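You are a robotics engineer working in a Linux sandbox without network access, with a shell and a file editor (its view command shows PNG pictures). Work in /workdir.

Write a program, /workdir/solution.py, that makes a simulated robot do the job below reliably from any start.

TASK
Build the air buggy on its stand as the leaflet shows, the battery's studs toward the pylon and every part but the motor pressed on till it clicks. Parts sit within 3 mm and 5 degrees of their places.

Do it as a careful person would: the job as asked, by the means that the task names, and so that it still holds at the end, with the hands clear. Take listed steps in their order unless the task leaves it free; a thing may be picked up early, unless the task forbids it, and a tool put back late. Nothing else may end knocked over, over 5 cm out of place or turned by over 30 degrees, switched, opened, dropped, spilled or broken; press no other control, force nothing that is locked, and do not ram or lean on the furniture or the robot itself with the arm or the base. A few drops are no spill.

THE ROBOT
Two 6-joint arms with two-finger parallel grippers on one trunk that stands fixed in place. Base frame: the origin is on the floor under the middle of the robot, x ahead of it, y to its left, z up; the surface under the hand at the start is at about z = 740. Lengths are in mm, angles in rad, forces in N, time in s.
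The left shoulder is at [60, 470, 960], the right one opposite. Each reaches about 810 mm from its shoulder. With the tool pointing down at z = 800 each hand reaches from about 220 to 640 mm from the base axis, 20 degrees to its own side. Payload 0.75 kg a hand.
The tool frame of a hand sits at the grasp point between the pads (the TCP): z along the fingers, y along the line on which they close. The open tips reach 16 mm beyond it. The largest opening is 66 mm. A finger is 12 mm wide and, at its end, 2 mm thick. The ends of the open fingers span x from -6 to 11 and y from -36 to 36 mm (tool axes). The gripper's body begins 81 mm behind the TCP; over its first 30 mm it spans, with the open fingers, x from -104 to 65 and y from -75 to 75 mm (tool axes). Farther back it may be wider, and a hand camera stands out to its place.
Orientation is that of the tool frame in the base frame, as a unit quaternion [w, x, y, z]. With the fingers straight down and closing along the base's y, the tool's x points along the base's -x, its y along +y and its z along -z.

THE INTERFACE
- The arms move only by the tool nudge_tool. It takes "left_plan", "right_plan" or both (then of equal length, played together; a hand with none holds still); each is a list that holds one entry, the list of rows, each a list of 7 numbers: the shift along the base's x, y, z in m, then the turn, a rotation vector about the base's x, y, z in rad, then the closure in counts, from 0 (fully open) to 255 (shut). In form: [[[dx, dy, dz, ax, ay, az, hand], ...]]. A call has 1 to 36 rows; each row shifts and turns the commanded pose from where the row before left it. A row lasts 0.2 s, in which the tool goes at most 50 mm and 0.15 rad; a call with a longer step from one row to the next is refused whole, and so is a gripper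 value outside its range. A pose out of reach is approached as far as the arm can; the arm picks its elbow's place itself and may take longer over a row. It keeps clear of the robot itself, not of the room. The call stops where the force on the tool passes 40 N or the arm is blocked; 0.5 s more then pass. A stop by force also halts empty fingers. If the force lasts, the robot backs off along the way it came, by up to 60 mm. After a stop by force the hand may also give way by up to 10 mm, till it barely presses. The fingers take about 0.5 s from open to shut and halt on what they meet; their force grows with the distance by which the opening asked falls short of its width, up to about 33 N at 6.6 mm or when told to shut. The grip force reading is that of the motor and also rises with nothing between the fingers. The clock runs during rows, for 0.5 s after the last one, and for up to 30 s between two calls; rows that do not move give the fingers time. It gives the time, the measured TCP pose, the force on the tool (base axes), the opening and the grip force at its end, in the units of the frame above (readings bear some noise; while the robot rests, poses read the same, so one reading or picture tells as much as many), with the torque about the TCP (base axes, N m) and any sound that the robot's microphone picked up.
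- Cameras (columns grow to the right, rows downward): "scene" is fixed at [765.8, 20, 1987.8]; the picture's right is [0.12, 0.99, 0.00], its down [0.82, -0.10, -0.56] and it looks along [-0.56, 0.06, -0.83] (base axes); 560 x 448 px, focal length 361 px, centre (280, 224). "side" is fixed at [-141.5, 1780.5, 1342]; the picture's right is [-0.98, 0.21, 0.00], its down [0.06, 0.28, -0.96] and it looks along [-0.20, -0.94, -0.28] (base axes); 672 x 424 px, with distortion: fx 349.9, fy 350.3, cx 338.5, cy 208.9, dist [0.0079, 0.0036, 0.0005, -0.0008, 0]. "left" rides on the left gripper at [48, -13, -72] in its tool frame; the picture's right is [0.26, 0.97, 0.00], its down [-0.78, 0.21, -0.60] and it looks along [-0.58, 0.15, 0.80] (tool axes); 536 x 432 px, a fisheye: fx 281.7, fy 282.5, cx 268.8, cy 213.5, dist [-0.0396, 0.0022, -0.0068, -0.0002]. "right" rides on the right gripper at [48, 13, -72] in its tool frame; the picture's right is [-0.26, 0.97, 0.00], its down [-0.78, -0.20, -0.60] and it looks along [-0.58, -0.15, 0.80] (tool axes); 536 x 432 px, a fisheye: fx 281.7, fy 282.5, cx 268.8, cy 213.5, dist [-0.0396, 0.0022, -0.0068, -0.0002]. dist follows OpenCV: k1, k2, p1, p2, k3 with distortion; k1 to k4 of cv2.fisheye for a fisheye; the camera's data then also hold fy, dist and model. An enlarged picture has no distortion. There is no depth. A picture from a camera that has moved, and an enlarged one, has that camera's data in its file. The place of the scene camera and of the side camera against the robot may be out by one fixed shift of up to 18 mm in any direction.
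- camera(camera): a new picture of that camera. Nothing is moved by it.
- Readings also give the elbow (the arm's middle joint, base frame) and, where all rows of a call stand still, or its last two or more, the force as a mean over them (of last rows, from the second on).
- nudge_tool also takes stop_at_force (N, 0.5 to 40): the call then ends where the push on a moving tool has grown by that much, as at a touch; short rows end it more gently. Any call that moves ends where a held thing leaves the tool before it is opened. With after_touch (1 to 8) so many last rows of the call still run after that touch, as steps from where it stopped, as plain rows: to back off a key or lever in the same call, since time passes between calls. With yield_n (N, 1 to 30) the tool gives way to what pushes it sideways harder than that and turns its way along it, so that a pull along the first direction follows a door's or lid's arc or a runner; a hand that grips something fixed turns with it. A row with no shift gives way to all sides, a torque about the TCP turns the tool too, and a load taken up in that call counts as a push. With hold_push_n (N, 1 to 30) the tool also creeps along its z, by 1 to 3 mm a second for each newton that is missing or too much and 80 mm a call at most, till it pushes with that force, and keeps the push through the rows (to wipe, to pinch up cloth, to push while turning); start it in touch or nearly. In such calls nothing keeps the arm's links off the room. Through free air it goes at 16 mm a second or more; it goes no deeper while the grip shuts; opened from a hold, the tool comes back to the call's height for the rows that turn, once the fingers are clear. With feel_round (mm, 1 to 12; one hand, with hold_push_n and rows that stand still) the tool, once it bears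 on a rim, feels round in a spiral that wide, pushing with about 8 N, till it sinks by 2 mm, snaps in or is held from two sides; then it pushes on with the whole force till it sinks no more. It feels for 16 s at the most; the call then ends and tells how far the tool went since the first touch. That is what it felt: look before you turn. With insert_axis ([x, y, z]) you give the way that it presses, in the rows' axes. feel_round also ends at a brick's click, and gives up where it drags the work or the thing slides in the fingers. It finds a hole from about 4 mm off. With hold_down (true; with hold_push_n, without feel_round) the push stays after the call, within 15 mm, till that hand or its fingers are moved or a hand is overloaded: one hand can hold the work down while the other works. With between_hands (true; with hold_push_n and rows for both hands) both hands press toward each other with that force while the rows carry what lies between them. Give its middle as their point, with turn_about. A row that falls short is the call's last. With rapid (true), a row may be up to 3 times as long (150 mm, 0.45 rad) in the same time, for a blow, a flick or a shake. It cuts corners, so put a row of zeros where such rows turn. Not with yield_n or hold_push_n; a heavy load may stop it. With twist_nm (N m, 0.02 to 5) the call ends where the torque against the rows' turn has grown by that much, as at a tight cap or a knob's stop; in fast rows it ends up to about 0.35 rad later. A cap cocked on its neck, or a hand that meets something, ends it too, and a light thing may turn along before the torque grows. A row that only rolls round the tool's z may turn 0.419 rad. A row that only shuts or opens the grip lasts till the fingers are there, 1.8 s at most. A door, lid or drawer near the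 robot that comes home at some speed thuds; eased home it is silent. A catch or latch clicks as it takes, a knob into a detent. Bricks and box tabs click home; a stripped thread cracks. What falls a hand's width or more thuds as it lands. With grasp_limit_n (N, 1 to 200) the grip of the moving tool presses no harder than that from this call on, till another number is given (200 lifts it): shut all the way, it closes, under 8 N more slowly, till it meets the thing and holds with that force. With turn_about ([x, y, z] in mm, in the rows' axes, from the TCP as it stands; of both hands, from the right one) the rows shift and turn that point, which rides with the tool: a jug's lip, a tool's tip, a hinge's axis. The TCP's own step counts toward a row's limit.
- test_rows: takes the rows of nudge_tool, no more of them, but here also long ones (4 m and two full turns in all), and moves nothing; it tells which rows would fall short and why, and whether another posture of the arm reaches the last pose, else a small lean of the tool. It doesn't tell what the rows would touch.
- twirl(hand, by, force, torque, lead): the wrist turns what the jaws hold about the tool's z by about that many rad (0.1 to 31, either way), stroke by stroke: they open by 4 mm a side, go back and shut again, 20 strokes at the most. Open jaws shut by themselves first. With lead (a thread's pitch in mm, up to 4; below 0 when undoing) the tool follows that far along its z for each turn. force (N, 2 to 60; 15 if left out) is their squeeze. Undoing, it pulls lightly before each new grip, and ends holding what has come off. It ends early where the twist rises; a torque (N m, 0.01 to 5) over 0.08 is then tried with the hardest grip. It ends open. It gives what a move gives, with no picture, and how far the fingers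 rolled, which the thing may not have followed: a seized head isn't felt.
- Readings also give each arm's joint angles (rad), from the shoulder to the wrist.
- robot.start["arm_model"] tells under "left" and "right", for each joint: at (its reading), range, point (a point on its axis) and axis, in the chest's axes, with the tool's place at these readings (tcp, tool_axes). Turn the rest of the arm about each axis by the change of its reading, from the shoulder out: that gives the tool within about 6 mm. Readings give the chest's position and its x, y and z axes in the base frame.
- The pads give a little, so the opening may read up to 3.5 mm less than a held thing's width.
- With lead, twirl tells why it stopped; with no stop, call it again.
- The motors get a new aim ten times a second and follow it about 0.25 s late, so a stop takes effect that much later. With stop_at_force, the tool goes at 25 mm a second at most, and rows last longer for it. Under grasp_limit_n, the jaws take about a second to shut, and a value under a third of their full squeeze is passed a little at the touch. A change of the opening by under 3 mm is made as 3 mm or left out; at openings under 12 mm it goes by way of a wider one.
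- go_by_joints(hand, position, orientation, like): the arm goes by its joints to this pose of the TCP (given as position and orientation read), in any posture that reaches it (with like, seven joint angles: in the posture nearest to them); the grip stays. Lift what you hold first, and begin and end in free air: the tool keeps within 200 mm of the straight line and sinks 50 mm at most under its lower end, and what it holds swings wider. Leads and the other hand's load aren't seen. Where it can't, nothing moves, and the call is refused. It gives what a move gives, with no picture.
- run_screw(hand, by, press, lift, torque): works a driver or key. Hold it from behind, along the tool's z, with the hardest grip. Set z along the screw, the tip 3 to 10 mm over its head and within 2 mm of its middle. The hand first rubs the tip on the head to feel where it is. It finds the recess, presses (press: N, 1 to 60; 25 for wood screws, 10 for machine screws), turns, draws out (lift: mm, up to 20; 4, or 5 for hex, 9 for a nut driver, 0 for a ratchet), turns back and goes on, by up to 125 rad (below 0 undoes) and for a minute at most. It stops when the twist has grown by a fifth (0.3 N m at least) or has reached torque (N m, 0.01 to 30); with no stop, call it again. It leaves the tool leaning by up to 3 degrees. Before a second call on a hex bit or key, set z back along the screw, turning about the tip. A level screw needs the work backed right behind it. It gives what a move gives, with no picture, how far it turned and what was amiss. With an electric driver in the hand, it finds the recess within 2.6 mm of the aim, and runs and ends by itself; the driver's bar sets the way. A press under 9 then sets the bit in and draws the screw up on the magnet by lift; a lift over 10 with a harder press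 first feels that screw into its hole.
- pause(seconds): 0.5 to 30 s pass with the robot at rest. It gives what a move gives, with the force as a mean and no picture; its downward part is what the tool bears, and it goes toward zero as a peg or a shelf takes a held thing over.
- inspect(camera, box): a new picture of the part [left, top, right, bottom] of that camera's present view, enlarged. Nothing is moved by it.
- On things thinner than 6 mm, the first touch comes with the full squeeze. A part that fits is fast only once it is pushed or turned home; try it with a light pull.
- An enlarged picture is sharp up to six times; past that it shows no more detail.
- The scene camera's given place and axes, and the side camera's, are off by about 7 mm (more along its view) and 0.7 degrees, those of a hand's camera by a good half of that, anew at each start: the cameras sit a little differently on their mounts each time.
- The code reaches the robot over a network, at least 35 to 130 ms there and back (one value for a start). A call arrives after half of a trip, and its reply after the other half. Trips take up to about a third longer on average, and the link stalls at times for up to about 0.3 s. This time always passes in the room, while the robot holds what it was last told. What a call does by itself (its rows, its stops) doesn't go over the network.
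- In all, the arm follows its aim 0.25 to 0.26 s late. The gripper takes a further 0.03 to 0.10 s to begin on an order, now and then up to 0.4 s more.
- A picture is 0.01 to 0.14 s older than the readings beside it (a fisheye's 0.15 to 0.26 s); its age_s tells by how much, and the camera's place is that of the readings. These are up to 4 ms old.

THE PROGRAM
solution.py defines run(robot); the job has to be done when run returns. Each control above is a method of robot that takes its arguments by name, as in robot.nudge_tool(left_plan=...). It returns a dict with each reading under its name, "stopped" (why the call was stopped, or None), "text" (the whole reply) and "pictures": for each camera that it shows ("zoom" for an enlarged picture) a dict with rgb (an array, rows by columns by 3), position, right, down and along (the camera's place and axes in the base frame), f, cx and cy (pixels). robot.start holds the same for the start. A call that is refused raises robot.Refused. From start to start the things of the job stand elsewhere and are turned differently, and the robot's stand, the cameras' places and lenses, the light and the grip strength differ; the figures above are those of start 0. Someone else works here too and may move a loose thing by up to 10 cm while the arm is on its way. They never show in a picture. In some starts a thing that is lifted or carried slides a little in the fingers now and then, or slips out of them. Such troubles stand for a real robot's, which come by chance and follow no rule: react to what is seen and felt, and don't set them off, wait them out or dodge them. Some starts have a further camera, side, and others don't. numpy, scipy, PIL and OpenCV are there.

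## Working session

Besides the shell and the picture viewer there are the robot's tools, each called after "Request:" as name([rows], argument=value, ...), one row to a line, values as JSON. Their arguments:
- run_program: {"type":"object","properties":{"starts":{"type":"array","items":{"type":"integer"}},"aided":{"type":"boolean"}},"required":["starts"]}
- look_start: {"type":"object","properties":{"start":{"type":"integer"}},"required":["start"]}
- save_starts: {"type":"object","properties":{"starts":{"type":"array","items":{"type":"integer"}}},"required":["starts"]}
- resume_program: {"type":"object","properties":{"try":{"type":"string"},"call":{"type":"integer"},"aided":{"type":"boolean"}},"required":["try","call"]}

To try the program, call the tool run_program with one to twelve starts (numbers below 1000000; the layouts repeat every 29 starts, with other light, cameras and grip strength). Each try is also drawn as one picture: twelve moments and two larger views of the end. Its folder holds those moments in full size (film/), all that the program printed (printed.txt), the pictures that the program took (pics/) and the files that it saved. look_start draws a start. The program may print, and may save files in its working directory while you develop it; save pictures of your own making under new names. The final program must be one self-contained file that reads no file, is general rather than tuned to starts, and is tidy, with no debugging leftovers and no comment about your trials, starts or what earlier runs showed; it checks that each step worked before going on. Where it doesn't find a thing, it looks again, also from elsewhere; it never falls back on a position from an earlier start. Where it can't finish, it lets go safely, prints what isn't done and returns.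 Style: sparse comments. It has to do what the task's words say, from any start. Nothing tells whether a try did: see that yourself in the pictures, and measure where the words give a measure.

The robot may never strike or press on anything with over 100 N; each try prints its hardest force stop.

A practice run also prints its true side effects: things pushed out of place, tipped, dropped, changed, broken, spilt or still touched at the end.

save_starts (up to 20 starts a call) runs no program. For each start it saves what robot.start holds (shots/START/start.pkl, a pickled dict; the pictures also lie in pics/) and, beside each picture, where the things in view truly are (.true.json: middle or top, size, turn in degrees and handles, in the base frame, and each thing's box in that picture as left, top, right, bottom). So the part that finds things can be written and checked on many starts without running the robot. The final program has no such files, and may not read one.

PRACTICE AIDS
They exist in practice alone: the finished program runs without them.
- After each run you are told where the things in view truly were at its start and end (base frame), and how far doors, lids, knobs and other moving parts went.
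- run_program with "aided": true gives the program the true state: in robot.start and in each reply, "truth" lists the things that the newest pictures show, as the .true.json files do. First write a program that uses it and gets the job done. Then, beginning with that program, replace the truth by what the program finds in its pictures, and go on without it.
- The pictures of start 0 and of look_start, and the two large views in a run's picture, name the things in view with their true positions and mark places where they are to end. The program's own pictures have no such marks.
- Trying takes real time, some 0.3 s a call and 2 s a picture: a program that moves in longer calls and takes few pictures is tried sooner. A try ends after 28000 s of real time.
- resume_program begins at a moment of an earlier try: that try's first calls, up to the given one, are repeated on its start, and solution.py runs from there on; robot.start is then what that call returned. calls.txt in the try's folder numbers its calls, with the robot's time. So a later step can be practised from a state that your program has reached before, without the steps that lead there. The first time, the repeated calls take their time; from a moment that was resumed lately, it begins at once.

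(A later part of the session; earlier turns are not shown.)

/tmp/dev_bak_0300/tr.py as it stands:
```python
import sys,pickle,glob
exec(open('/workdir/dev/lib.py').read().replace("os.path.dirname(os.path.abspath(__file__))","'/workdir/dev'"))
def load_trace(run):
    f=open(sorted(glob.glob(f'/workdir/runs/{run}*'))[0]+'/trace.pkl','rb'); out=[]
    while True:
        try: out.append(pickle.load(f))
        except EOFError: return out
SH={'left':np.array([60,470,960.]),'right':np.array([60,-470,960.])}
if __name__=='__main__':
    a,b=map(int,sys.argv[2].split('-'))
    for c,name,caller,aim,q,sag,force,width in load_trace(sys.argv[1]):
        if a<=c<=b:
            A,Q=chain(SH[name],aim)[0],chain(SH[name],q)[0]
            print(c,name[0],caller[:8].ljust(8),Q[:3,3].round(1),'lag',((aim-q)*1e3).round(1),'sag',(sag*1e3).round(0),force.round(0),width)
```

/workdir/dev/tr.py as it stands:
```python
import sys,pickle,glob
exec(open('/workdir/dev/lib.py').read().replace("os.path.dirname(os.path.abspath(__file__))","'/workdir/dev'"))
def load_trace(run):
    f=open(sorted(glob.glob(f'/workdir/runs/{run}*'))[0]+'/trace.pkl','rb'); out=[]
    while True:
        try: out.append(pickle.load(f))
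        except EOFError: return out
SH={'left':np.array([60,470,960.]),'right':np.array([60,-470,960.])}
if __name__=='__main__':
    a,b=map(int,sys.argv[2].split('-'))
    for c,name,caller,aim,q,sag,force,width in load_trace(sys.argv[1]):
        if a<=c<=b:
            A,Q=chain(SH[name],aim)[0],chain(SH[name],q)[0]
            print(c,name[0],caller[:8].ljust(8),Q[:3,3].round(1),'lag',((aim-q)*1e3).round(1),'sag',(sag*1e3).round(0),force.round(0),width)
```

```bash
cd /workdir/dev; cat e_arm.py f_plan.py
```

```text
# ---------------------------------------------------------------- moving an arm

STIFFNESS = np.array([55, 290, 265, 150, 175, 20]) * 1000.
PLAY = np.array([2, 14, 5, 2.5, 3, 3]) / 1000
OPEN, LEAD = 66, 66


class Stopped(Trouble):
    pass


class Arm:
    """One arm: its calibration, and moves that allow for the sag and the friction of its joints."""

    def __init__(self, robot, name):
        self.robot, self.name, self.partner, self.lost = robot, name, None, True
        self.shoulder = np.array([60, -470 * SIDE[name], 960.])
        self.flips = np.array([SIDE[name], 1, 1, SIDE[name], 1, SIDE[name]])
        self.offsets, self.base = np.zeros(6), self.shoulder.copy()
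        self.sag, self.side, self.closure, self.clicks = np.array([0, -0.02, 0, 0, 0, 0]), np.zeros(6), 0, 0
        self.read(robot.start)
        self.lens = robot.start['pictures'].get(name) or robot.camera(camera=name)['pictures'][name]
        axes = Rotation.from_matrix(np.array([self.lens[k] for k in ('right', 'down', 'along')]).T).as_matrix()
        self.mount = inverse(chain(self.shoulder, self.q)[0]) @ pose(self.lens['position'], axes)
        self.home = pose([230, -400 * SIDE[name], 1010], np.diag([-1, 1, -1]))

    def read(self, reply):
        q = np.delete(reply[self.name + '_joint angles'], 2) * self.flips
        slope = jacobian(self.shoulder, q)[:3]
        miss = reply[self.name + '_position'] - chain(self.shoulder, q)[0][:3, 3]
        self.q = q + slope.T @ np.linalg.solve(slope @ slope.T + 1e4 * np.eye(3), miss)
        self.width = reply[self.name + '_grip_width']
        self.force = np.array(reply.get(self.name + '_mean force', reply[self.name + '_force']))

    def call(self, control, **arguments):
        """Calls the robot. A stop or a row that falls short leaves it unsure where the commands stand."""
        try:
            reply = getattr(self.robot, control)(**arguments)
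        except self.robot.Refused as refusal:
            self.aim, self.lost = self.q + self.sag, True
            raise Stopped(f'a move of the {self.name} arm was refused: {refusal}') from None
        for arm in (self, self.partner):
            arm.read(reply)
        self.clicks += any(word in reply['text'].partition('heard:')[2] for word in ('snap', 'click'))
        trace(self, reply)  #dev
        if reply['stopped']:
            for arm in (self, self.partner):
                arm.aim, arm.lost = arm.q, True
            raise Stopped(f'the {self.name} arm was stopped: {reply["stopped"]}')
        if 'out of reach' in reply['text']:
            self.aim, self.lost = self.q + self.sag, True
            raise Stopped(f'the {self.name} arm fell short')

    def pose_at(self, q):
        return chain(self.base, q + self.offsets)[0]

    def joints(self, tools):
        return joints_for(self.base, tools) - self.offsets

    @property
    def tool(self):
        return self.pose_at(self.q)

    @property
    def camera(self):
        return self.tool @ self.mount

    def jump(self, tool):
        """Goes through free air to a commanded pose, which also tells where the command stands."""
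        self.aim = self.joints(tool) + self.sag
        aim = chain(self.shoulder, self.aim)[0]
        self.call('go_by_joints', hand=self.name, position=aim[:3, 3].tolist(), like=np.insert(self.aim * self.flips, 2, 0).tolist(),
                  orientation=np.roll(Rotation.from_matrix(aim[:3, :3]).as_quat(), 1).tolist())
        self.side, self.lost = np.zeros(6), False

    def send(self, aims):
        rows, last = [], chain(self.shoulder, self.aim)[0]
        for aim in aims:
            step = gap(last, chain(self.shoulder, aim)[0])
            for q in np.linspace(self.aim, aim, int(max(size(step[:3]) / 40, size(step[3:]) / 0.125)) + 2)[1:]:
                tool = chain(self.shoulder, q)[0]
                rows.append([*(gap(last, tool) * [.001, .001, .001, 1, 1, 1]).round(9).tolist(), self.closure])
                last = tool
            self.aim = aim
        for k in range(0, len(rows), 36):
            self.call('nudge_tool', **{self.name + '_plan': [rows[k:k + 36]]})

    def follow(self, path):
        aims, last = [], self.q
        for q in path:
            self.side = np.clip(self.side + (q - last) / 0.002, -1, 1)
            aims.append(q + self.sag + PLAY * self.side)
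            last = q
        self.send(aims + aims[-1:])
        self.sag += 0.4 * np.clip(self.aim - self.q - self.sag - PLAY * self.side, -0.02, 0.02)

    def slide(self, goal, pace=8):
        """A straight move that slows toward its end."""
        start = self.tool
        step = gap(start, goal)
        share = np.linspace(0, 1, int(1.5 * max(size(step[:3]), 200 * size(step[3:])) / pace) + 3)[1:]
        path = self.joints([shifted(start, step * s) for s in 1 - (1 - share) ** 1.5])
        if np.isnan(path).any():
            raise Trouble(f'the {self.name} arm cannot reach that far')
        self.follow(path)

    def miss(self, goal, point):
        tool = self.tool
        return np.r_[carry(goal, point) - carry(tool, point), gap(tool, goal)[3:]]

    def correct(self, goal, point, way, slack):
        """One small step toward the goal. The point of the tool frame counts most, and less along the way."""
        weight = np.kron(np.diag([1., 20]), np.eye(3))
        weight[:3, :3] -= (1 - slack) * np.outer(way, way)
        slope = weight @ jacobian(self.base, self.q + self.offsets, point)
        miss, lag = weight @ self.miss(goal, point), self.aim - self.q - self.sag
        effort = np.array([10., 10, 10, 5, 5, 1])
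        step = np.linalg.solve(slope.T @ slope + np.diag(effort ** 2), slope.T @ miss)
        if step[1] * lag[1] < 0.3 * PLAY[1] * abs(step[1]) and abs(step[1]) < 0.004:
            effort[1] = 2000
            step = np.linalg.solve(slope.T @ slope + np.diag(effort ** 2), slope.T @ miss)
        moving, sign = np.abs(step) * size(slope.T) > 0.15, np.sign(step)
        lag = np.where(moving, sign * np.clip(sign * lag, 0.6 * PLAY, 2 * PLAY + 0.008), lag)
        self.side = np.where(moving, sign, self.side)
        self.send([self.q + 0.85 * step + self.sag + lag] * 2)

    def settle(self, goal, point=PAD, way=Z, across=0.35, along=0.8, tries=10):
        for _ in range(tries + 1):
            miss = self.miss(goal, point)
            ahead = miss[:3] @ way
            if size(miss[:3] - ahead * way) < across and abs(ahead) < along and size(miss[3:]) < 1.2 * DEG:
                return True
            self.correct(goal, point, way, 1 if abs(ahead) > along else 0.3)
        return False

    def lower(self, goal):
        """Sinks toward the goal in small steps, till it is there or something is in the way."""
        heights = [np.inf, np.inf, -self.miss(goal, PAD)[2]]
        while 1 < heights[-1] < heights[-3] - 1:
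            self.correct(raised(goal, max(heights[-1] - 4, 0) * Z), PAD, Z, 1)
            heights.append(-self.miss(goal, PAD)[2])

    def bear(self, force, point, goal):
        """Presses with the force at the point of the tool frame, keeps the goal's attitude and gives way sideways.

        The waist is so soft that a level push takes a long lead of the command. A little force across the
        push shortens that lead, and what exceeds LEAD is given only for a moment.
        """
        slope = jacobian(self.base, self.q + self.offsets, point)
        give, across = slope[:3, 0] * size(slope[:3, 0]) / STIFFNESS[0], unit(np.cross(force, Z))
        if abs(give @ force) > LEAD:
            force = force - across * np.clip((give @ force - LEAD * np.sign(give @ force)) / (give @ across), -6.5, 6.5)
        back = np.linalg.pinv(slope, 1e-5)
        self.side = np.clip(back[:, :3] @ unit(force) / 0.001, -1, 1)
        upright = back[:, 3:] @ np.clip(gap(self.tool, goal)[3:], -DEG, DEG) * 0.7
        rest, lead = self.q + upright + self.sag + PLAY * self.side, slope[:3].T @ force / STIFFNESS
        share = next((s for s in np.arange(1, 0, -0.02) if size(gap(self.tool, self.pose_at(rest + s * lead))[:3]) < LEAD + 4), 0)
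        held = rest + share * lead
        steps = int(size(slope[:3] @ (held - self.aim)) / 12) + 1
        self.send([*np.linspace(self.aim, held, steps + 1)[1:], *[rest + lead] * (2 if share < 1 else 0), held])

    def grip(self, width):
        closure = int(np.clip(round((OPEN - width) * 255 / OPEN), 0, 255))
        if closure != self.closure:
            self.closure = closure
            self.send([self.aim] * 3)

    def fingers(self, body=True):
        return hand(round(2 * self.width) / 2, body)

    def photograph(self, points, margin):
        """An enlarged picture round the points, or None if they are out of view."""
        self.send([self.aim])
        seen = carry(inverse(self.camera), points)
        seen = seen[seen[:, 2] > 0.4 * size(seen)]
        if not len(seen):
            return None
        flat = seen[:, :2] / seen[:, 2:]
        half = max(np.ptp(flat, axis=0).max() / 2 + margin / seen[:, 2].mean(), 0.14)
        square = (flat.min(0) + flat.max(0)) / 2 + half * np.array([(-1, -1), (-1, 1), (1, -1), (1, 1)])
        lens = self.lens
        matrix = np.array([[lens['f'], 0, lens['cx']], [0, lens['fy'], lens['cy']], [0, 0, 1.]])
        u, v = np.sort(cv2.fisheye.distortPoints(square[None], matrix, np.array(lens['dist'], float))[0].T)
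        left, top, right, bottom = np.clip([u[1], v[1], u[2], v[2]], 0, np.tile(lens['rgb'].shape[1::-1], 2)).round().astype(int).tolist()
        if min(right - left, bottom - top) < 24:
            return None
        return Picture(self.robot.inspect(camera=self.name, box=[left, top, right, bottom])['pictures']['zoom'], self.camera)


# ---------------------------------------------------------------- choosing poses and ways

ATTITUDES = np.array([spin(lean * DEG * (turn(Z * way * DEG) @ X)) @ spin(Z * roll * DEG) @ spin(Y * np.pi)
                      for lean in (0, 15, 30, 40, 48, 55, 62) for way in range(0, 360, 20 if lean else 360) for roll in range(0, 360, 20)])
YAWS = turns(Z, 24)
PLATFORM = 215, 875


def strain(arm, tools):
    """How awkward the tool poses are for the arm; infinite where it cannot work."""
    q = arm.joints(tools)
    cost = (((1.05 - q[..., 2]).clip(0) / 0.25) ** 2 + ((0.8 - q[..., 4]).clip(0) / 0.3) ** 2 + 0.3 * q[..., 3] ** 2
            + 0.03 * q[..., 5] ** 2 + 2 * (1 + tools[..., 2, 2]) ** 2)
    fine = ((q > LOWEST + 0.15) & (q < HIGHEST - 0.15)).all(-1) & (q[..., 4] > 0.3) & (np.abs(q[..., 3]) < 2.4)
    return np.where(fine, cost, np.inf)


def effort(arm, tools, floor):
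    """The strain of working at the tool poses, with room to lift the hand, its body clear of floor and platform."""
    body = np.vstack([s.points for s in hand(50).solids[:4]])
    cost = np.full(tools.shape[:-2], np.inf)
    down = tools[..., 2, 2] < 0.1
    cost[down] = strain(arm, tools[down])
    fine = np.isfinite(cost)
    x, z = (tools[fine][:, i, :3] @ body.T + tools[fine][:, i, 3:] for i in (0, 2))
    free = (z > np.where(x < PLATFORM[0], PLATFORM[1], floor + 1)).all(1)
    cost[fine] = np.where(free, np.maximum(cost[fine], strain(arm, raised(tools[fine], 28 * Z))), np.inf)
    return cost


@functools.cache
def grips(kind, every):
    """Tool poses in the part's frame that hold it, with their widths and costs: the usual ones, or every one."""
    found = []
    for site in [*kind.sites, *(kind.spares if every else ())]:
        middle, axis, width, cost = site
        first = unit(np.cross(axis, kind.way if abs(kind.way @ axis) < 0.5 else Y))
        body = kind.bulk if any(site is s for s in kind.sites) else kind.shape
        for angle, y in itertools.product(range(0, 360, 10), (axis, -axis)):
            z = turn(axis * angle * DEG) @ first
            grip = pose(middle, np.c_[np.cross(y, z), y, z]) @ pose(-PAD)
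            fingers = [(hand(min(width + extra, OPEN)), grip) for extra in (1.5, 8)]
            if (every or min(middle[2] - kind.shape.middle[2], z[2]) < 0.3) and clearance(fingers, [(body, pose())], 1) > 0.1:
                found.append((grip, width, cost))
    return [np.array(column) for column in zip(*found)]


def grounded(kind, rotations):
    """The poses in which the part, turned so, touches the floor with its middle above the origin."""
    return np.array([pose(-np.r_[r[:2] @ kind.shape.middle, (kind.shape.points @ r[2]).min()], r) for r in rotations])


def uprightness(kind, at):
    return (kind.twins[:, :3, :3] @ at[2, :3] @ kind.stored[2, :3]).max()


@functools.cache
def rests(kind):
    """The poses above the mat in which the part can lie, most stable first, without their twins."""
    solids = kind.shape.solids
    hull = ConvexHull(kind.shape.points - np.average([s.middle for s in solids], 0, [s.volume for s in solids]))
    found = []
    for k in np.argsort(-hull.equations[:, 3]):
        down, corner = hull.equations[k, :3], hull.points[hull.simplices[k]]
        if (np.linalg.solve(corner.T, down) > -1e-3).all() and all((kind.twins[:, :3, :3] @ down @ d).max() < 0.96 for d in found):
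            found.append(down)
    return grounded(kind, [Rotation.align_vectors([-Z], [down])[0].as_matrix() for down in found])


def smooth(a, b, pace):
    """Joint angles from a to b, starting and ending gently."""
    length = max(size((b - a)[:3] * [550, 550, 350]) / pace, np.abs(b - a)[3:].sum() / 0.11)
    share = np.linspace(0, 1, int(1.3 * length) + 3)[1:, None]
    return a + (b - a) * (share - 0.6 * np.sin(2 * np.pi * share) / (2 * np.pi))


def balls(arm, tools, width):
    """Centres and radii of balls that cover the hand and the forearm at the tool poses."""
    fingers = [(x, s * (width / 2 + y), z, r) for s in (-1, 1) for x, y, z, r in ((3, 3, 6, 10), (1, 10, -17, 18), (0, 18, -52, 31))]
    body = [(0, y, -103, 36) for y in (-52, -26, 0, 26, 52)] + [(-76, 0, -110, 42), (-42, 0, -110, 40), (46, 0, -94, 36), (0, 0, -150, 48)]
    fixed = np.array(fingers + body)
    centres = tools[..., None, :3, 3] + fixed[:, :3] @ np.swapaxes(tools[..., :3, :3], -1, -2)
    waist, lift = np.moveaxis(joints_for(arm.base, tools)[..., :2], -1, 0)
    out, up = UPPER[0] * np.cos(lift) + UPPER[2] * np.sin(lift), UPPER[2] * np.cos(lift) - UPPER[0] * np.sin(lift)
    elbow, wrist = arm.base + np.stack([out * np.cos(waist), out * np.sin(waist), up], -1), tools[..., :3, 3] - HAND * tools[..., :3, 2]
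    return np.concatenate([centres, np.linspace(wrist, elbow, 6, axis=-2)], -2), np.r_[fixed[:, 3], [46] * 6]


def apart(first, second):
    return (size(first[0][..., None, :] - second[0]) - first[1][:, None] - second[1]).min((-1, -2))


class Blocked(Trouble):
    pass


def detour(arm, start, end, clear, floor):
    """Joint postures that lead from start to end, found by growing random clear ways from both; or None."""
    random, trees = np.random.default_rng(0), ([[start]], [[end]])
    for k in range(400):
        mine, theirs = trees[k % 2], trees[1 - k % 2]
        path = mine[random.integers(len(mine))]
        q = path[-1] + random.uniform(0.3, 1.5) * random.normal([0, -0.06, 0, 0, 0, 0], [0.1, 0.08, 0.1, 0.15, 0.15, 0.3])
        if np.isfinite(effort(arm, arm.pose_at(q)[None], floor)[0]) and clear(path[-1], q):
            mine.append([*path, q])
            nearest = min(theirs, key=lambda p: size(p[-1] - q))
            if clear(q, nearest[-1]):
                return [*path, q, *nearest[::-1]][::1 - 2 * (k % 2)]
    return None


def route(arm, goal, load, obstacles, other, floor):
    """The lowest clear way through the joints to the goal. The load is a list of (shape, pose in the tool frame)."""
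    def bodies(q):
        tool = arm.pose_at(q)
        return [(shape, tool @ at) for shape, at in [(arm.fingers(), pose()), *load]]

    def room(q):
        return min(clearance(bodies(q), obstacles, 20), apart(balls(arm, arm.pose_at(q), arm.width), other))

    def lowest(q):
        return min(carry(at, shape.points)[:, 2].min() for shape, at in bodies(q))

    def lifted(q, height):
        for _ in range(3):
            q = q - np.eye(6)[1] * max(0, height - lowest(q)) / size(arm.pose_at(q)[:2, 3] - arm.base[:2])
        return q

    def clear(a, b):
        return size(a - b) < 1e-4 or all(room(q) >= min(14, *(m + 200 * size(q - e) for m, e in zip(margins, (start, end))))
                                         for q in smooth(a, b, 12))

    def outside(q):
        """A posture in the open, straight out from q."""
        tool, here = arm.pose_at(q), room(q)
        options = [(min(here, 17) + 3 * min(here, 6), q)]
        for way in [Z, -tool[:3, 2], *(unit(Z + 0.7 * yaw[:3, 0]) for yaw in YAWS[::3])] if here < 17 else ():
            path = arm.joints([raised(tool, distance * way) for distance in range(6, 61, 9)])
            rooms = [-99] if np.isnan(path).any() else [room(p) for p in path]
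            if min(rooms) > min(here, 4) - 1:
                options.append((min(rooms[-1], 17) + 3 * min(*rooms, 6), path[-1]))
        return max(options, key=lambda o: o[0])[1]

    def arch(swings):
        for swing, rise in itertools.product(swings, (0, 15, 30, 45, 60, 80, 110, 150)):
            height, aside = min(lowest(start), lowest(end)) + rise, np.eye(6)[0] * swing * -SIDE[arm.name]
            posts = [start, *(lifted(q, height) for q in (start, start + aside, end + aside, end)), end]
            if all(clear(a, b) for a, b in zip(posts[1:], posts[2:-1])) and clear(*posts[:2]) and clear(*posts[-2:]):
                return posts
        return None

    first, last = arm.q, arm.joints(goal)
    if np.isnan(last).any() or room(last) < -12:
        raise Blocked(f'the {arm.name} arm cannot get there')
    for tight in (False, True):
        start, end = (outside(q) if tight else q for q in (first, last))
        margins = [min(0.8 * r, r) - 1 for r in (room(start), room(end))]
        posts = (arch((0, 0.12, 0.25)) or detour(arm, start, end, clear, floor)) if tight else arch([0])
        if tight: note('detour', arm.name, posts and len(posts), np.array([room(first), *margins, room(last)]))  #dev
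        if posts:
            legs = [(first, start, 12), *((a, b, 30) for a, b in zip(posts, posts[1:])), (end, last, 12)]
            return np.vstack([smooth(a, b, pace) for a, b, pace in legs if size(a - b) > 1e-4] + [[last]])
    raise Blocked(f'the {arm.name} arm finds no free way')


def retreat(tool, way=0):
    return unit(Z - tool[:3, 2] - way)


def crowding(tool, opening, obstacles, least, way=0):
    room = min(clearance([(hand(min(opening, OPEN)), raised(tool, back * retreat(tool, way)))], obstacles, 5 + back / 5) - back / 5
               for back in (0, 12))
    return np.inf if room < least else ((5 - room) / 2.5) ** 2


class Bearing:
    """The poses in which an arm can bear down with its shut fingers on one of the spots, and their costs."""

    def __init__(self, arm, spots, costs, floor, obstacles):
        tips = (TIP + corners(4.9, 2, [0])) @ np.swapaxes(ATTITUDES[:, :3, :3], 1, 2)
        reach = np.c_[tips[..., :2].mean(1), tips[..., 2].min(1)]
        tools = np.concatenate([raised(ATTITUDES, spot - reach) for spot in spots])
        cost = 0.4 * effort(arm, tools, floor) + np.repeat(costs, len(ATTITUDES))
        order = np.argsort(cost)[:np.isfinite(cost).sum()]
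        self.arm, self.tools, self.cost, self.obstacles, self.extra = arm, tools[order], cost[order], obstacles, {}
        self.centres, self.radii = balls(arm, self.tools, 0)

    def crowded(self, k):
        if k not in self.extra:
            self.extra[k] = crowding(raised(self.tools[k], 5 * Z), 0, self.obstacles, 3.6)
        return self.extra[k]

    def beside(self, other):
        """The cost and the tool pose of the best of them that keeps clear of the other arm's balls."""
        best = np.inf, None
        for first in range(0, len(self.cost), 150):
            if self.cost[first] > best[0] - 0.3 or len(self.extra) > 900:
                break
            room = apart((self.centres[first:first + 150], self.radii), other)
            cost = self.cost[first:first + 150] + np.where(room < 6, np.inf, ((36 - room).clip(0) / 16) ** 2)
            for k in np.argsort(cost):
                if cost[k] < best[0] and cost[k] + self.crowded(first + k) < best[0]:
                    best = cost[k] + self.crowded(first + k), self.tools[first + k]
        return best


def first_move(arms, kind, choice, starts, stops, seats, tolls, floor, hindrance, held):
    """The cheapest chain of grips that takes a part from one of the starts, by way of stops, to one of the seats.

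    choice are the grips; tolls are the seats' own costs; hindrance(arm, tool, width, start, seat) is the cost of what
    lies round a hand; held is the (arm, grip, width, cost of seating with it) that has the part already, if any.
    Returns the chain's cost and its first move: the start, the arm, the tool's pose and opening there, the part's
    next pose, and whether that is a seat.
    """
    frames, widths, costs = choice
    if held:
        frames, widths, costs = np.r_[frames, [held[1]]], np.r_[widths, held[2]], np.r_[costs, 0]
    places = np.array([*starts, *stops, *seats])
    tools = places[:, None, None] @ (kind.twins @ frames[:, None])
    table, checked = np.array([effort(arm, tools, floor) for arm in arms]), set()
    if held:
        table[:, len(places) - len(seats):, -1] += held[3]
        table[:, 0] = np.inf
        table[arms.index(held[0]), 0, -1, 0] = 0
        checked.add((arms.index(held[0]), 0, len(frames) - 1, 0))
    least = table.min(3)
    toll = np.r_[[np.inf] * len(starts), [6] * len(stops), tolls]
    seated = np.arange(len(places)) >= len(places) - len(seats)
    while True:
        value = np.where(seated, 0, np.inf)
        for _ in range(4 if len(stops) else 1):
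            onward = least + (value + toll)[:, None]
            total = least + (costs + onward.min(1))[:, None]
            value = np.where(seated, 0, total.min((0, 2)))
        start = here = value[:len(starts)].argmin()
        if not np.isfinite(value[start]):
            return np.inf, None
        moves, known = [], len(checked)
        while not seated[here] and len(moves) < 4:
            a, g = np.unravel_index(total[:, here].argmin(), total[:, here].shape)
            there = onward[a, :, g].argmin()
            ends = [(a, p, g, table[a, p, g].argmin()) for p in (here, there)]
            moves.append((start, arms[a], tools[ends[0][1:]], widths[g], places[there] @ kind.twins[ends[1][3]], seated[there]))
            for end in set(ends) - checked:
                p = end[1]
                checked.add(end)
                source, seat = p if p < len(starts) else start, places[p] if seated[p] else None
                table[end] += hindrance(arms[a], tools[end[1:]], widths[g], source, seat)
                least[a, p, g] = table[a, p, g].min()
            here = there
        if len(checked) == known:
            note('chain', [(m[1].name, np.round(np.arccos(-m[2][2, 2]) / DEG), m[3], m[4][:3, 3].round()) for m in moves], known)  #dev
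            return value[start], moves[0]
```

```bash
cd /workdir/dev; cat c_models.py; cat x_peek.txt; cat z_debug.py; cat build.py
```

```text
# ---------------------------------------------------------------- the kit

MAT, TABLE = -32, -57


def chassis():
    solids = [block(28, (-98, 85), (-4.6, 0)), *frame(16, 26.8, 2.5, 0, 8, 1.2), *frame(13.2, 10.2, 2.8, 0, 12, 1.2, 62),
              block(37.5, 31, (MAT, -4.6), True), block(23, 50, (MAT, -4.6), True)]
    for s in (-1, 1):
        solids += [lathe([(2.5, 0), (2.5, 9.2), (1.7, 10)], (s * 16, -89)), lathe([(6.8, 0), (6.8, 11)], (s * 7, -54)),
                   block((s * 29, s * 37), 25, (-4.6, 1), True)]
        for y in (-58, 58):
            solids += [lathe([(2, s * 30), (2, s * 39.4), (1.4, s * 40)], (y, -10), 0, 16),
                       lathe([(4, s * 28), (4, s * 30)], (y, -10), 0, 16),
                       block((s * 24, s * 28), (y - 7, y + 7), (-15, -4.6), True)]
    return Shape(solids, [(ring(3.37, 11, (s * 7, -54)), Z) for s in (-1, 1)])


def wheel():
    tyre = lathe([(19.2, -6.5), (21, -5), (21, 5), (19.2, 6.5)], axis=0, sides=48, dull=True)
    rings = ((15, -1), (15, 1), (5, -1), (3.3, -1), (4.5, 1))
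    return Shape([tyre], [(ring(r, s * 6.5, axis=0), s * X) for r, s in rings])


def battery():
    body = Solid(corners(13.25, (-24, 21), (0, 16)) + corners(12.05, (-22.8, 19.8), [17.2]))
    return Shape([body] + [lathe([(3.2, 21), (3.2, 24)], (x, 8.2), 1) for x in (-6.3, 6.3)])


def cab():
    roof = Solid(corners(17, (-16, 27), [21]) + corners(15, (-4, 25), [36]))
    lines = [(ring(4.2, 47, (0, 11)), Z),
             ([(-14, -14.7, 22.9), (14, -14.7, 22.9), (13, -5.9, 33.9), (-13, -5.9, 33.9)], unit(np.array([0, -5, 4])))]
    lines += [([(s * 16.75, -9, 24), (s * 16.75, 21, 24), (s * 15.45, 20, 34), (s * 15.45, -2, 34)], s * X) for s in (-1, 1)]
    return Shape([block(18.65, 29.5, (0, 21)), roof, lathe([(7, 36), (7, 47)], (0, 11))], lines)


def switch():
    return Shape([bevelled(13, 8, 0, 12.7, 1), lathe([(5, 12.7), (5, 15.7), (4, 16.7)])]
                 + [lathe([(1.4, -10), (2, -9.4), (2, 0)], (x, 0), sides=16) for x in (-7, 7)])


def bumper():
    return Shape([block(30, 7, (0, 13.5))], [(ring(2.85, z, (x, 0)), normal) for x in (-16, 16) for z, normal in ((13.5, Z), (0, -Z))])


def pylon():
    head = Solid(corners(10, 7, [40]) + corners(12.9, 15.5, (44, 47)))
    return Shape([block(10, 7, (0, 40)), head, *walls(0, 12.9, 2.6, 12.9, 47, 53, 1.2), *walls(1, 15.5, 2.6, 12.9, 47, 51, 1)])


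def motor():
    def section(y, bevel):
        angles = np.linspace(-1, 1, 9) * np.arcsin((7.5 - bevel) / (10 - bevel))
        return [(s * (10 - bevel) * np.cos(a), y, (10 - bevel) * np.sin(a)) for a in angles for s in (-1, 1)]

    can = Solid(section(-12.6, 0.9) + section(-11.7, 0) + section(11.7, 0) + section(12.6, 0.9))
    return Shape([can, lathe([(3, 12.6), (3, 14)], axis=1, sides=16), lathe([(1, 14), (1, 22)], axis=1, sides=12)],
                 [([(-6, -7.6, s * 7.5), (6, -7.6, s * 7.5)], s * Z) for s in (-1, 1)])


def clamp():
    return Shape([bevelled(15.5, 8, 13.2, 17.2, 1.2)] + [block((s * 15.5, s * 13), 8, (0, 13.2)) for s in (-1, 1)])


def beacon():
    dome = [(6.2 * np.cos(a), 16.7 + 7.1 * np.sin(a)) for a in np.linspace(0, 1.156, 6)]
    return Shape([lathe([(7, 0), (7, 10.8)]), lathe([(6.2, 10.8), *dome]), lathe([(1.4, -10), (2, -9.4), (2, 0)], sides=16)])


def propeller():
    stations = np.array([(5.8, 3, 1.4), (8.7, 4.95, 2.5), (12.6, 7.3, 2.95), (16.5, 9, 2.85), (20.4, 9.45, 2.9), (23.8, 8.3, 2.9),
                         (26.5, 6.2, 2.85), (28.45, 3.55, 1.8)])
    solids = [lathe([(6, 2.5), (6, 15), (5, 16)], axis=1), lathe([(3.3, 0), (3.3, 2.5)], axis=1, sides=16)]
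    lines = [(ring(2.4, 0, axis=1), -Y)]
    for k in range(3):
        lead, trail = (carry(spin(Y * k * 120 * DEG), stations[:, [1, 2, 0]] * [s, s, 1] + 7.5 * Y) for s in (1, -1))
        lines += [(np.vstack([lead, trail[::-1]]), Y), (np.vstack([lead, trail[::-1]]) - 1.5 * Y, -Y)]
        inner = [0.9 * a + 0.1 * b for a, b in ((lead, trail), (trail, lead))]
        solids += [Solid([edge[j] - t * Y for edge in inner for j in (i, i + 1) for t in (0.3, 1.2)], True) for i in range(len(lead) - 1)]
    return Shape(solids, lines)


def turns(axis, count):
    return np.array([spin(axis * 2 * np.pi * k / count) for k in range(count)])


class Kind:
    """A kind of part.

    It goes on along `way` and is guided over the last `travel` mm, while the other hand bears down on the work
    with the force `steady`. `twins` are the turns that leave it looking the same. `sites` are the (middle, axis,
    width, cost) of its grips, which keep out of `sweep`; `spares` serve only to turn it over. It is laid out in
    the pose `stored` above the mat, maybe in a holder.
    """

    def __init__(self, name, shape, colour, seats, travel, sites, way=-Z, twins=turns(Z, 1), stored=pose(), holder=None,
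                 steady=0, sweep=(), spares=()):
        self.name, self.shape, self.colour, self.seats, self.travel, self.sites = name, shape, colour, seats, travel, sites
        self.way, self.twins, self.stored, self.holder, self.steady = way, twins, stored, holder and Shape(holder), steady
        self.bulk, self.spares = Shape([*shape.solids, *sweep]) if sweep else shape, spares


def tube(radius, height, x=0):
    return lathe([(radius, -height), (radius, -0.2)], (x, 0), sides=16, plain=True)


CHASSIS = Kind('chassis', chassis(), 'wood', [], 0, [], stored=pose(-MAT * Z))
WHEEL = Kind('wheel', wheel(), 'red', [pose((s * 36.7, y, -10), turn(Z * np.pi * (s < 0))) for s in (1, -1) for y in (-58, 58)], 10,
             [((x, 0, z), Y, 42, c) for x, z, c in ((0, 1, 0), (2, 1, .2), (2, 3, .4), (3.5, 3, .9), (2, 6, 1.5), (4, 4.5, 1.5),
                                                    (5.5, 4.5, 2.2), (4, 6, 2.5), (6, 2, 2.5), (6, 6, 4), (-3, 0, 1))],
             way=-X, twins=turns(X, 24), stored=pose(21 * Z), steady=20,
             holder=[block(10, 12, (-21, -13), True), block(7, 17, (-21, -17.5), True)])
BATTERY = Kind('battery', battery(), 'purple', [pose()], 8,
               [((0, -1.5, z), X, 26.5, c) for z, c in ((8.6, 0), (13, .2), (15, .6), (16.5, 1.5))]
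               + [((0, -1.5, 8.6), Z, 17.2, 1)],
               spares=[((x, 0, 8.2), Y, 48, 2) for x in (-6.3, 6.3)] + [((0, y, z), X, 26.5, 1) for y in (-12, 10) for z in (5, 11)])
CAB = Kind('cab', cab(), 'teal', [pose()], 8,
           [((0, y, z), X, 37.3, c) for y, z, c in ((0, 12, 0), (0, 16, .3), (-12, 14, 1), (12, 14, 1))]
           + [((0, 0, 14), Y, 59, 3)], spares=[((0, y, 6), X, 37.3, 1) for y in (-20, 20)])
SWITCH = Kind('switch', switch(), 'red', [pose((0, -54, 11))], 10,
              [((0, 0, z), axis, w, c) for axis, w in ((X, 26), (Y, 16)) for z, c in ((6, 0), (8.5, .3), (10.5, 1))],
              twins=turns(Z, 2), stored=pose(11.3 * Z), holder=[tube(7, 11.3, x) for x in (-7, 7)], spares=[((0, 3.5, 4), X, 26, 1)])
BUMPER = Kind('bumper', bumper(), 'white', [pose((0, -89, 0))], 10,
              [((0, 0, z), Y, 14, c) for z, c in ((6.75, 0), (9, .3), (11, 1))] + [((0, 0, 6.75), Z, 13.5, 1), ((0, 0, 8), X, 60, 4)],
              twins=turns(Z, 2), steady=22, spares=[((0, 3, z), X, 60, 4) for z in (3.5, 10)] + [((0, 0, 3), Y, 14, 1)])
PYLON = Kind('pylon', pylon(), 'blue', [pose((0, 62, 0))], 12,
             [((0, 0, 47), X, 25.8, 0), ((0, 0, 46.5), Y, 31, 0), ((0, 0, 28), X, 20, 0), ((0, 0, 24), Y, 14, 0)],
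             twins=turns(Z, 2), holder=[block(15.7, 12.7, (0, 12), True)])
MOTOR = Kind('motor', motor(), 'red', [pose((0, 62, 54.5))], 6,
             [((0, 0, z), X, 20, c) for z, c in ((0, 0), (2.5, .2), (4, .6), (5.5, 2))] + [((0, 0, 0), Z, 15, 2)],
             twins=turns(Y, 2), stored=pose(15.3 * Z), holder=[block(10, 12, (-15.3, -7.6), True)],
             spares=[((7, 0, z), Y, 25.2, 2) for z in (-3, 3)] + [((0, y, 2), X, 20, 1) for y in (-7, 7)])
CLAMP = Kind('clamp', clamp(), 'yellow', [pose((0, 62, 48.8))], 4.2,
             [((0, 0, z), X, 31, c) for z, c in ((12, 0), (8.6, .5))] + [((x, 0, 11), Y, 16, 3) for x in (-11, 11)],
             twins=turns(Z, 2))
BEACON = Kind('beacon', beacon(), 'red', [pose((0, 11, 47))], 10,
              [((0, 0, z), X, 14, c) for z, c in ((6, 0), (8, .3), (10, 1))],
              twins=turns(Z, 24), stored=pose(11.3 * Z), holder=[tube(8.3, 11.3)])
PROPELLER = Kind('propeller', propeller(), 'orange', [pose((0, 76, 54.5), turn(Y * 90 * DEG))], 8,
                 [((0, y, 0), turn(Y * a * DEG) @ X, 12, c) for a in range(0, 60, 15)
                  for y, c in ((13.3, 0), (14, .2), (14.7, .6), (15.7, 1.6))],
                 way=-Y, twins=turns(Y, 3), stored=pose(12 * Z, turn(X * 90 * DEG)),
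                 holder=[lathe([(4, -12), (4, -0.2)], axis=1, sides=16, plain=True)], steady=22,
                 sweep=[lathe([(28.5, 4), (28.5, 10)], axis=1, plain=True)],
                 spares=[((0, 6.8, 20), unit(np.array([9.45, 2.9, 0])), 19.8, 3)])
LEAFLET = [WHEEL] * 4 + [BATTERY, CAB, SWITCH, BUMPER, PYLON, MOTOR, CLAMP, PROPELLER, BEACON]
BOARD = block((-150, 140), 300, (TABLE, MAT), True)
ROOM = Shape([BOARD, block(600, 700, (TABLE - 50, TABLE), True)])
EASEL = Shape([Solid(corners((0, 240), 250, [TABLE]) + corners((120, 240), 250, [190]), True)])

PAD, TIP = np.array([3.5, 0, 13]), np.array([3.5, 0, 16])


@functools.cache
def hand(opening, body=True):
    """The gripper in its tool frame, with a margin round its body; only the fingers' ends have edges to look for."""
    solids = [block(35, 82, (-130, -74), True), block((-111, 72), 35, (-145, -74), True),
              block((30, 76), 38, (-110, -68), True), block(40, 55, (-230, -125), True)] if body else []
    for s in (-1, 1):
        tip, knee, root = (np.array(corners(xs, (s * (opening / 2 + a), s * (opening / 2 + b)), [z])) for xs, a, b, z in
                           (((-1.4, 8.4), -0.15, 2, 16), ((-13.9, 15.8), 3.4, 17.8, -20), ((-30, 28), 8, 31, -70)))
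        solids += [Solid(np.vstack([tip, knee])), Solid(np.vstack([knee, root]), True)]
    return Shape(solids)
def run(robot):
    b = restore(Counted(robot), _Builder); left, arm = b.arms
    for a in b.arms: a.read(robot.start)
    arm.aim, arm.sag, arm.closure, arm.side = _AIM, _SAG, 255, np.array([-1., 1, 1, 0, 0, 0])
    left.aim, left.lost = left.q, True
    b.park = lambda a: None
    target = carry(b.chassis, [0, 62, 54])
    b.view(target, 230, left, lambda q, sight: 40 * (sight[:, 2] + 0.56) ** 2 * 10 + 10 * (1 + sight[:, 1]))
    def snap(name):
        for a in b.arms:
            p = a.photograph([target], 26)
            cv2.imwrite(f'{name}{a.name[0]}.jpg', np.ascontiguousarray(p.rgb[::-1, ::-1, ::-1]))
        note(name, arm.width, carry(inverse(b.chassis) @ arm.tool, TIP), (arm.aim - arm.q) * 1e3, arm.force)
    snap('s0')
    arm.grip(arm.width + 6.5); snap('s1')
    clear = raised(arm.tool, 12 * retreat(arm.tool, -Z))
    arm.slide(clear, 4); snap('s2')
    arm.slide(raised(clear, 8 * retreat(clear))); snap('s3')


import sys as _sys, time as _time, pickle as _pickle
_T0 = _time.time(); _LOG = open('log.txt', 'w'); _N = [0, 0]; _TR = open('trace.pkl', 'wb')
np.set_printoptions(precision=2, suppress=True, linewidth=200)
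def note(*a):
    print(f'[{_C[0]} p{_N[0]} {_time.time() - _T0:.0f}s]', *[f'{x:.2f}' if isinstance(x, float) else x for x in a], file=_LOG, flush=True)
def trace(arm, reply):
    _N[1] += 1
    if hasattr(arm, 'aim'): _pickle.dump((_C[0], arm.name, _sys._getframe(3).f_code.co_name, arm.aim, arm.q, arm.sag.copy(), arm.force, arm.width), _TR); _TR.flush()
    t = reply['text']
    if reply['stopped'] or any(w in t for w in ('sound', 'click', 'thud', 'short', 'slid', 'slip', 'hear')):
        note('TEXT', ' | '.join(l for l in t.split('\n') if not l.startswith(('left_', 'right_', 'chest', 'time_s', 'truth', 'left joints', 'right joints')))[:400])
def shown(fit, at, score):
    im = cv2.resize(np.ascontiguousarray(fit.picture.rgb), None, fx=1.25, fy=1.25, interpolation=cv2.INTER_CUBIC)
    _, px, n, l = fit.trace(at, fit.samples(at))
    for p in px: cv2.circle(im, tuple(int(v) for v in ((p + .5) * 1.25 - .5) * 16), 10, (255, 0, 255), -1, cv2.LINE_AA, 4)
    im = np.ascontiguousarray(im[::-1, ::-1, ::-1]); cv2.putText(im, f'p{_N[0]} c{_C[0]} {score:.2f}', (4, 16), 0, .55, (0, 0, 255), 2)
    cv2.imwrite(f'f{_N[0]:03d}.jpg', im, [1, 85]); _N[0] += 1

_C = [0]
class Counted:
    def __init__(self, robot): self._r = robot
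    def __getattr__(self, name):
        v = getattr(self._r, name)
        if name in ('start', 'Refused'): return v
        def call(**k):
            _C[0] += 1
            return v(**k)
        return call
_KINDS = {k.name: k for k in LEAFLET}
def _pack(v):
    if isinstance(v, Part): return ('P', {k: _pack(x) for k, x in v.__dict__.items()})
    if isinstance(v, Kind): return ('K', v.name)
    if isinstance(v, Shape): return ('H', next(k.name for k in LEAFLET if k.holder is v))
    if isinstance(v, list): return ('L', [_pack(x) for x in v])
    if isinstance(v, tuple): return ('T', [_pack(x) for x in v])
    return ('V', v)
def _unpack(v):
    t, x = v
    if t == 'P':
        p = Part(None, None, True); p.__dict__.update({k: _unpack(y) for k, y in x.items()}); return p
    return _KINDS[x] if t == 'K' else _KINDS[x].holder if t == 'H' else [_unpack(y) for y in x] if t == 'L' else tuple(_unpack(y) for y in x) if t == 'T' else x
def checkpoint(b, name=''):
    state = dict(calls=_C[0], arms=[{k: (dict(v, rgb=np.zeros(v['rgb'].shape[:2] + (0,))) if k == 'lens' else v) for k, v in a.__dict__.items() if k not in ('robot', 'partner')} for a in b.arms],
                 held=[_pack(b.held[a]) for a in b.arms], rest={k: _pack(v) for k, v in b.__dict__.items() if k not in ('arms', 'held', 'buggy', 'robot')})
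    _pickle.dump(state, open(f'ck{_C[0]}.pkl', 'wb')); note('CHECKPOINT', _C[0], name)
def restore(robot, cls):
    import base64
    state = _pickle.loads(base64.b64decode(_STATE))
    b = cls.__new__(cls); b.arms = [Arm.__new__(Arm) for _ in range(2)]
    for a, d in zip(b.arms, state['arms']): a.lost = False; a.__dict__.update(d); a.robot = robot; a.partner = b.arms[a is b.arms[0]]
    b.held = {a: _unpack(h) for a, h in zip(b.arms, state['held'])}
    b.__dict__.update({k: _unpack(v) for k, v in state['rest'].items()})
    for k, v in dict(leeway=160, random=np.random.default_rng(0), lost_at=None, in_doubt=False, shunned=[], decoys=[]).items(): b.__dict__.setdefault(k, v)
    b.buggy = joined([(CHASSIS.shape, pose())] + [p.body() for p in b.mounted]); _C[0] = state['calls']
    return b
_STATE = None
_run, _Builder = run, Builder
def run(robot):
    global Builder
    if _STATE: Builder = lambda r: restore(r, _Builder)
    _run(Counted(robot))
import glob,sys,os,re,base64
# build.py [final] [extra.py ...] [RUN:CALL to resume from a checkpoint]
os.chdir(os.path.dirname(os.path.abspath(__file__)))
s=''.join(open(f).read() for f in sorted(glob.glob('[a-y]_*.py')))
if 'final' in sys.argv: s=''.join(l for l in s.splitlines(True) if not l.rstrip().endswith('#dev'))
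else:
    s+=open('z_debug.py').read()
    for f in sys.argv[1:]:
        if ':' in f:
            r,c=f.split(':'); s+='\n_STATE = %r\n'%base64.b64encode(open(glob.glob(f'../runs/{r}*/ck{c}.pkl')[0],'rb').read())
        else: s+='\n'+open(f).read()
compile(s,'solution.py','exec'); open('../solution.py','w').write(s); print(len(s.splitlines()),'lines')
```

```bash
cd /workdir; (cd dev && python build.py); ./lg2 050_start90 765 830 | cut -c1-220 | head -70; python dev/tr.py 050_start90 796-812 | cut -c1-240
```

```text
2044 lines
[768 p250 996s] buggy 0.79 [-0.12 -0.54 0.24 -0.07 -0.27 -0.03]
[770 p251 997s] part pylon 0.84 [-0.36 0.33 -0.52 0.11 0.24 -0.45]
[770 p251 997s] CHECKPOINT 770 motor
[770 p251 999s] plan motor 6.95
[770 p251 999s] do rP50
[775 p252 1005s] part motor 0.70 [-0.04 -0.45 1.27 0.15 -1.35 -0.16]
[781 p252 1007s] shut 18.30 20 [-0.54 -0.78 0.14 -0.02 0.24 0.15]
[785 p253 1011s] part motor 0.83 [0.58 0.45 0.07 0.06 1.22 0.01]
[785 p253 1011s] plan motor 4.46
[785 p253 1011s] do rS50
[788 p254 1017s] buggy 0.77 [0.02 -0.71 0.32 -0.11 -0.25 0.02]
[790 p256 1020s] part motor 0.82 [0.02 0.04 -0.05 -0.04 0.05 -0.07]
[793 p257 1023s] buggy 0.77 [0. -0.79 0.23 -0.11 -0.22 -0.03]
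[795 p259 1024s] part motor 0.83 [-0.02 -0.08 0.04 0.02 0.01 -0.02]
[796 p259 1025s] in 7.17 [0.7 0.36 0.] [0.31 -0.03 -0.21] [-3.5 -2.1 0.9]
[797 p259 1025s] in 6.10 [1.24 -0.53 0.] [-0.2 -0.26 -0.03] [-1.3 -0.9 0.2]
[798 p259 1026s] in 4.78 [0.45 0.5 -0.] [0.24 -0.24 0.25] [-6.3 -5.2 -0.6]
[799 p259 1026s] in 4.68 [0.68 -0.64 0.] [-0.18 0.04 -0.19] [-4.1 -5.2 0.8]
[800 p259 1026s] in 3.07 [0.54 -0.07 0.] [-0.14 -0.07 -0.01] [2. 1.4 1.4]
[801 p259 1027s] in 0.34 [-0.18 0.83 -0.] [0.13 -0.03 0.09] [-1.7 -1.6 1.9]
[802 p259 1027s] bear 2 0.36 [-0.44 0.79 -0.] [-0.15 0.01 -0.03] [2.5 3.2 2.6]
[803 p259 1028s] bear 3 0.28 [-0.5 0.72 -0.] [-0.22 0.02 -0.02] [0.8 1.3 4.5]
[807 p259 1036s] TEXT heard: thud, thud
[808 p261 1045s] buggy 0.49 [1.83 -5.04 6.01 6.22 -1.87 -1.95]
[810 p263 1048s] part motor 0.34 [-1.51 -0.03 -0.55 -3.41 0.2 0.73]
[817 p264 1058s] buggy 0.69 [2.25 -4.81 6.33 6.35 -1.51 -0.54]
[819 p266 1061s] part motor 0.25 [0.24 2.49 -1.53 -0.46 0.31 -0.74]
[826 p267 1074s] buggy 0.70 [2.72 -5.32 6.18 6.13 -1.68 -0.5]
[828 p269 1077s] part motor 0.32 [0.36 -3.51 -1.07 2.8 -2.87 -1.52]
796 r correct  [478.2  78.6 873.1] lag [ -2.1 -10.8   0.2  15.3  -8.5  -8.7] sag [ -0. -22.  -7.   7.  -1.  -5.] [-4. -2.  1.] 18.3
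797 r correct  [477.7  79.3 872. ] lag [-2.5 -9.7 -7.9  3.1 -3.7 -0.4] sag [ -0. -22.  -7.   7.  -1.  -5.] [-1. -1.  0.] 18.3
798 r correct  [478.5  78.4 870.7] lag [ -3.3  -9.9 -10.   10.5  -4.2 -11. ] sag [ -0. -22.  -7.   7.  -1.  -5.] [-6. -5. -1.] 18.3
799 r correct  [478.2  79.4 870.6] lag [-3.4 -9.3 -9.5  4.4 -6.  -4. ] sag [ -0. -22.  -7.   7.  -1.  -5.] [-4. -5.  1.] 18.3
800 r correct  [478.3  78.8 869. ] lag [-3.4 -7.6 -8.2 -0.1 -4.1 -0.6] sag [ -0. -22.  -7.   7.  -1.  -5.] [2. 1. 1.] 18.3
801 r correct  [479.   78.  866.3] lag [ -2.7  -8.5 -10.8   2.4  -3.9  -1.8] sag [ -0. -22.  -7.   7.  -1.  -5.] [-2. -2.  2.] 18.3
802 r bear     [479.3  78.  866.3] lag [-3.4 -9.5  0.5  1.9 -2.9 -1.4] sag [ -0. -22.  -7.   7.  -1.  -5.] [2. 3. 3.] 18.3
803 r bear     [479.3  78.  866.2] lag [-5.6 -6.3  0.7  1.2 -1.2 -2. ] sag [ -0. -22.  -7.   7.  -1.  -5.] [1. 1. 4.] 18.3
804 r grip     [479.5  77.6 864.9] lag [-4.6 -8.1  0.1 -0.7 -1.8 -4. ] sag [ -0. -22.  -7.   7.  -1.  -5.] [-2. -1.  3.] 24.2
805 r follow   [477.9  74.9 869.1] lag [ -5.1 -50.3   7.8  12.   -3.   -5.2] sag [ -0. -22.  -7.   7.  -1.  -5.] [ 8.  8. -3.] 24.2
806 r follow   [480.3  59.8 901.4] lag [  1.  -37.8  -5.3   7.5  -1.6  -6.7] sag [ -2. -27.  -3.  10.  -3.  -6.] [ 8.  7. -2.] 25.4
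807 r photogra [480.2  59.8 901.6] lag [  0.9 -37.1  -5.9   7.7  -1.6  -6.7] sag [  0. -26.  -6.   9.  -4.  -8.] [ 8.  7. -2.] 25.4
809 r photogra [480.1  59.8 902.6] lag [  0.8 -35.4  -6.2   7.7  -2.3  -6.7] sag [  0. -26.  -6.   9.  -4.  -8.] [ 4.  4. -2.] 25.4
811 r follow   [ 256.9 -364.  1026. ] lag [ -35.1 -133.4  112.1  -69.2   48.2  127.3] sag [  0. -26.  -6.   9.  -4.  -8.] [2. 2. 0.] 25.4
812 r follow   [ 224.9 -398.6 1016.8] lag [-6.5 -5.1  0.2 -3.7 -3.5 -1.7] sag [  0. -26.  -6.   9.  -4.  -8.] [3. 1. 1.] 25.4
```

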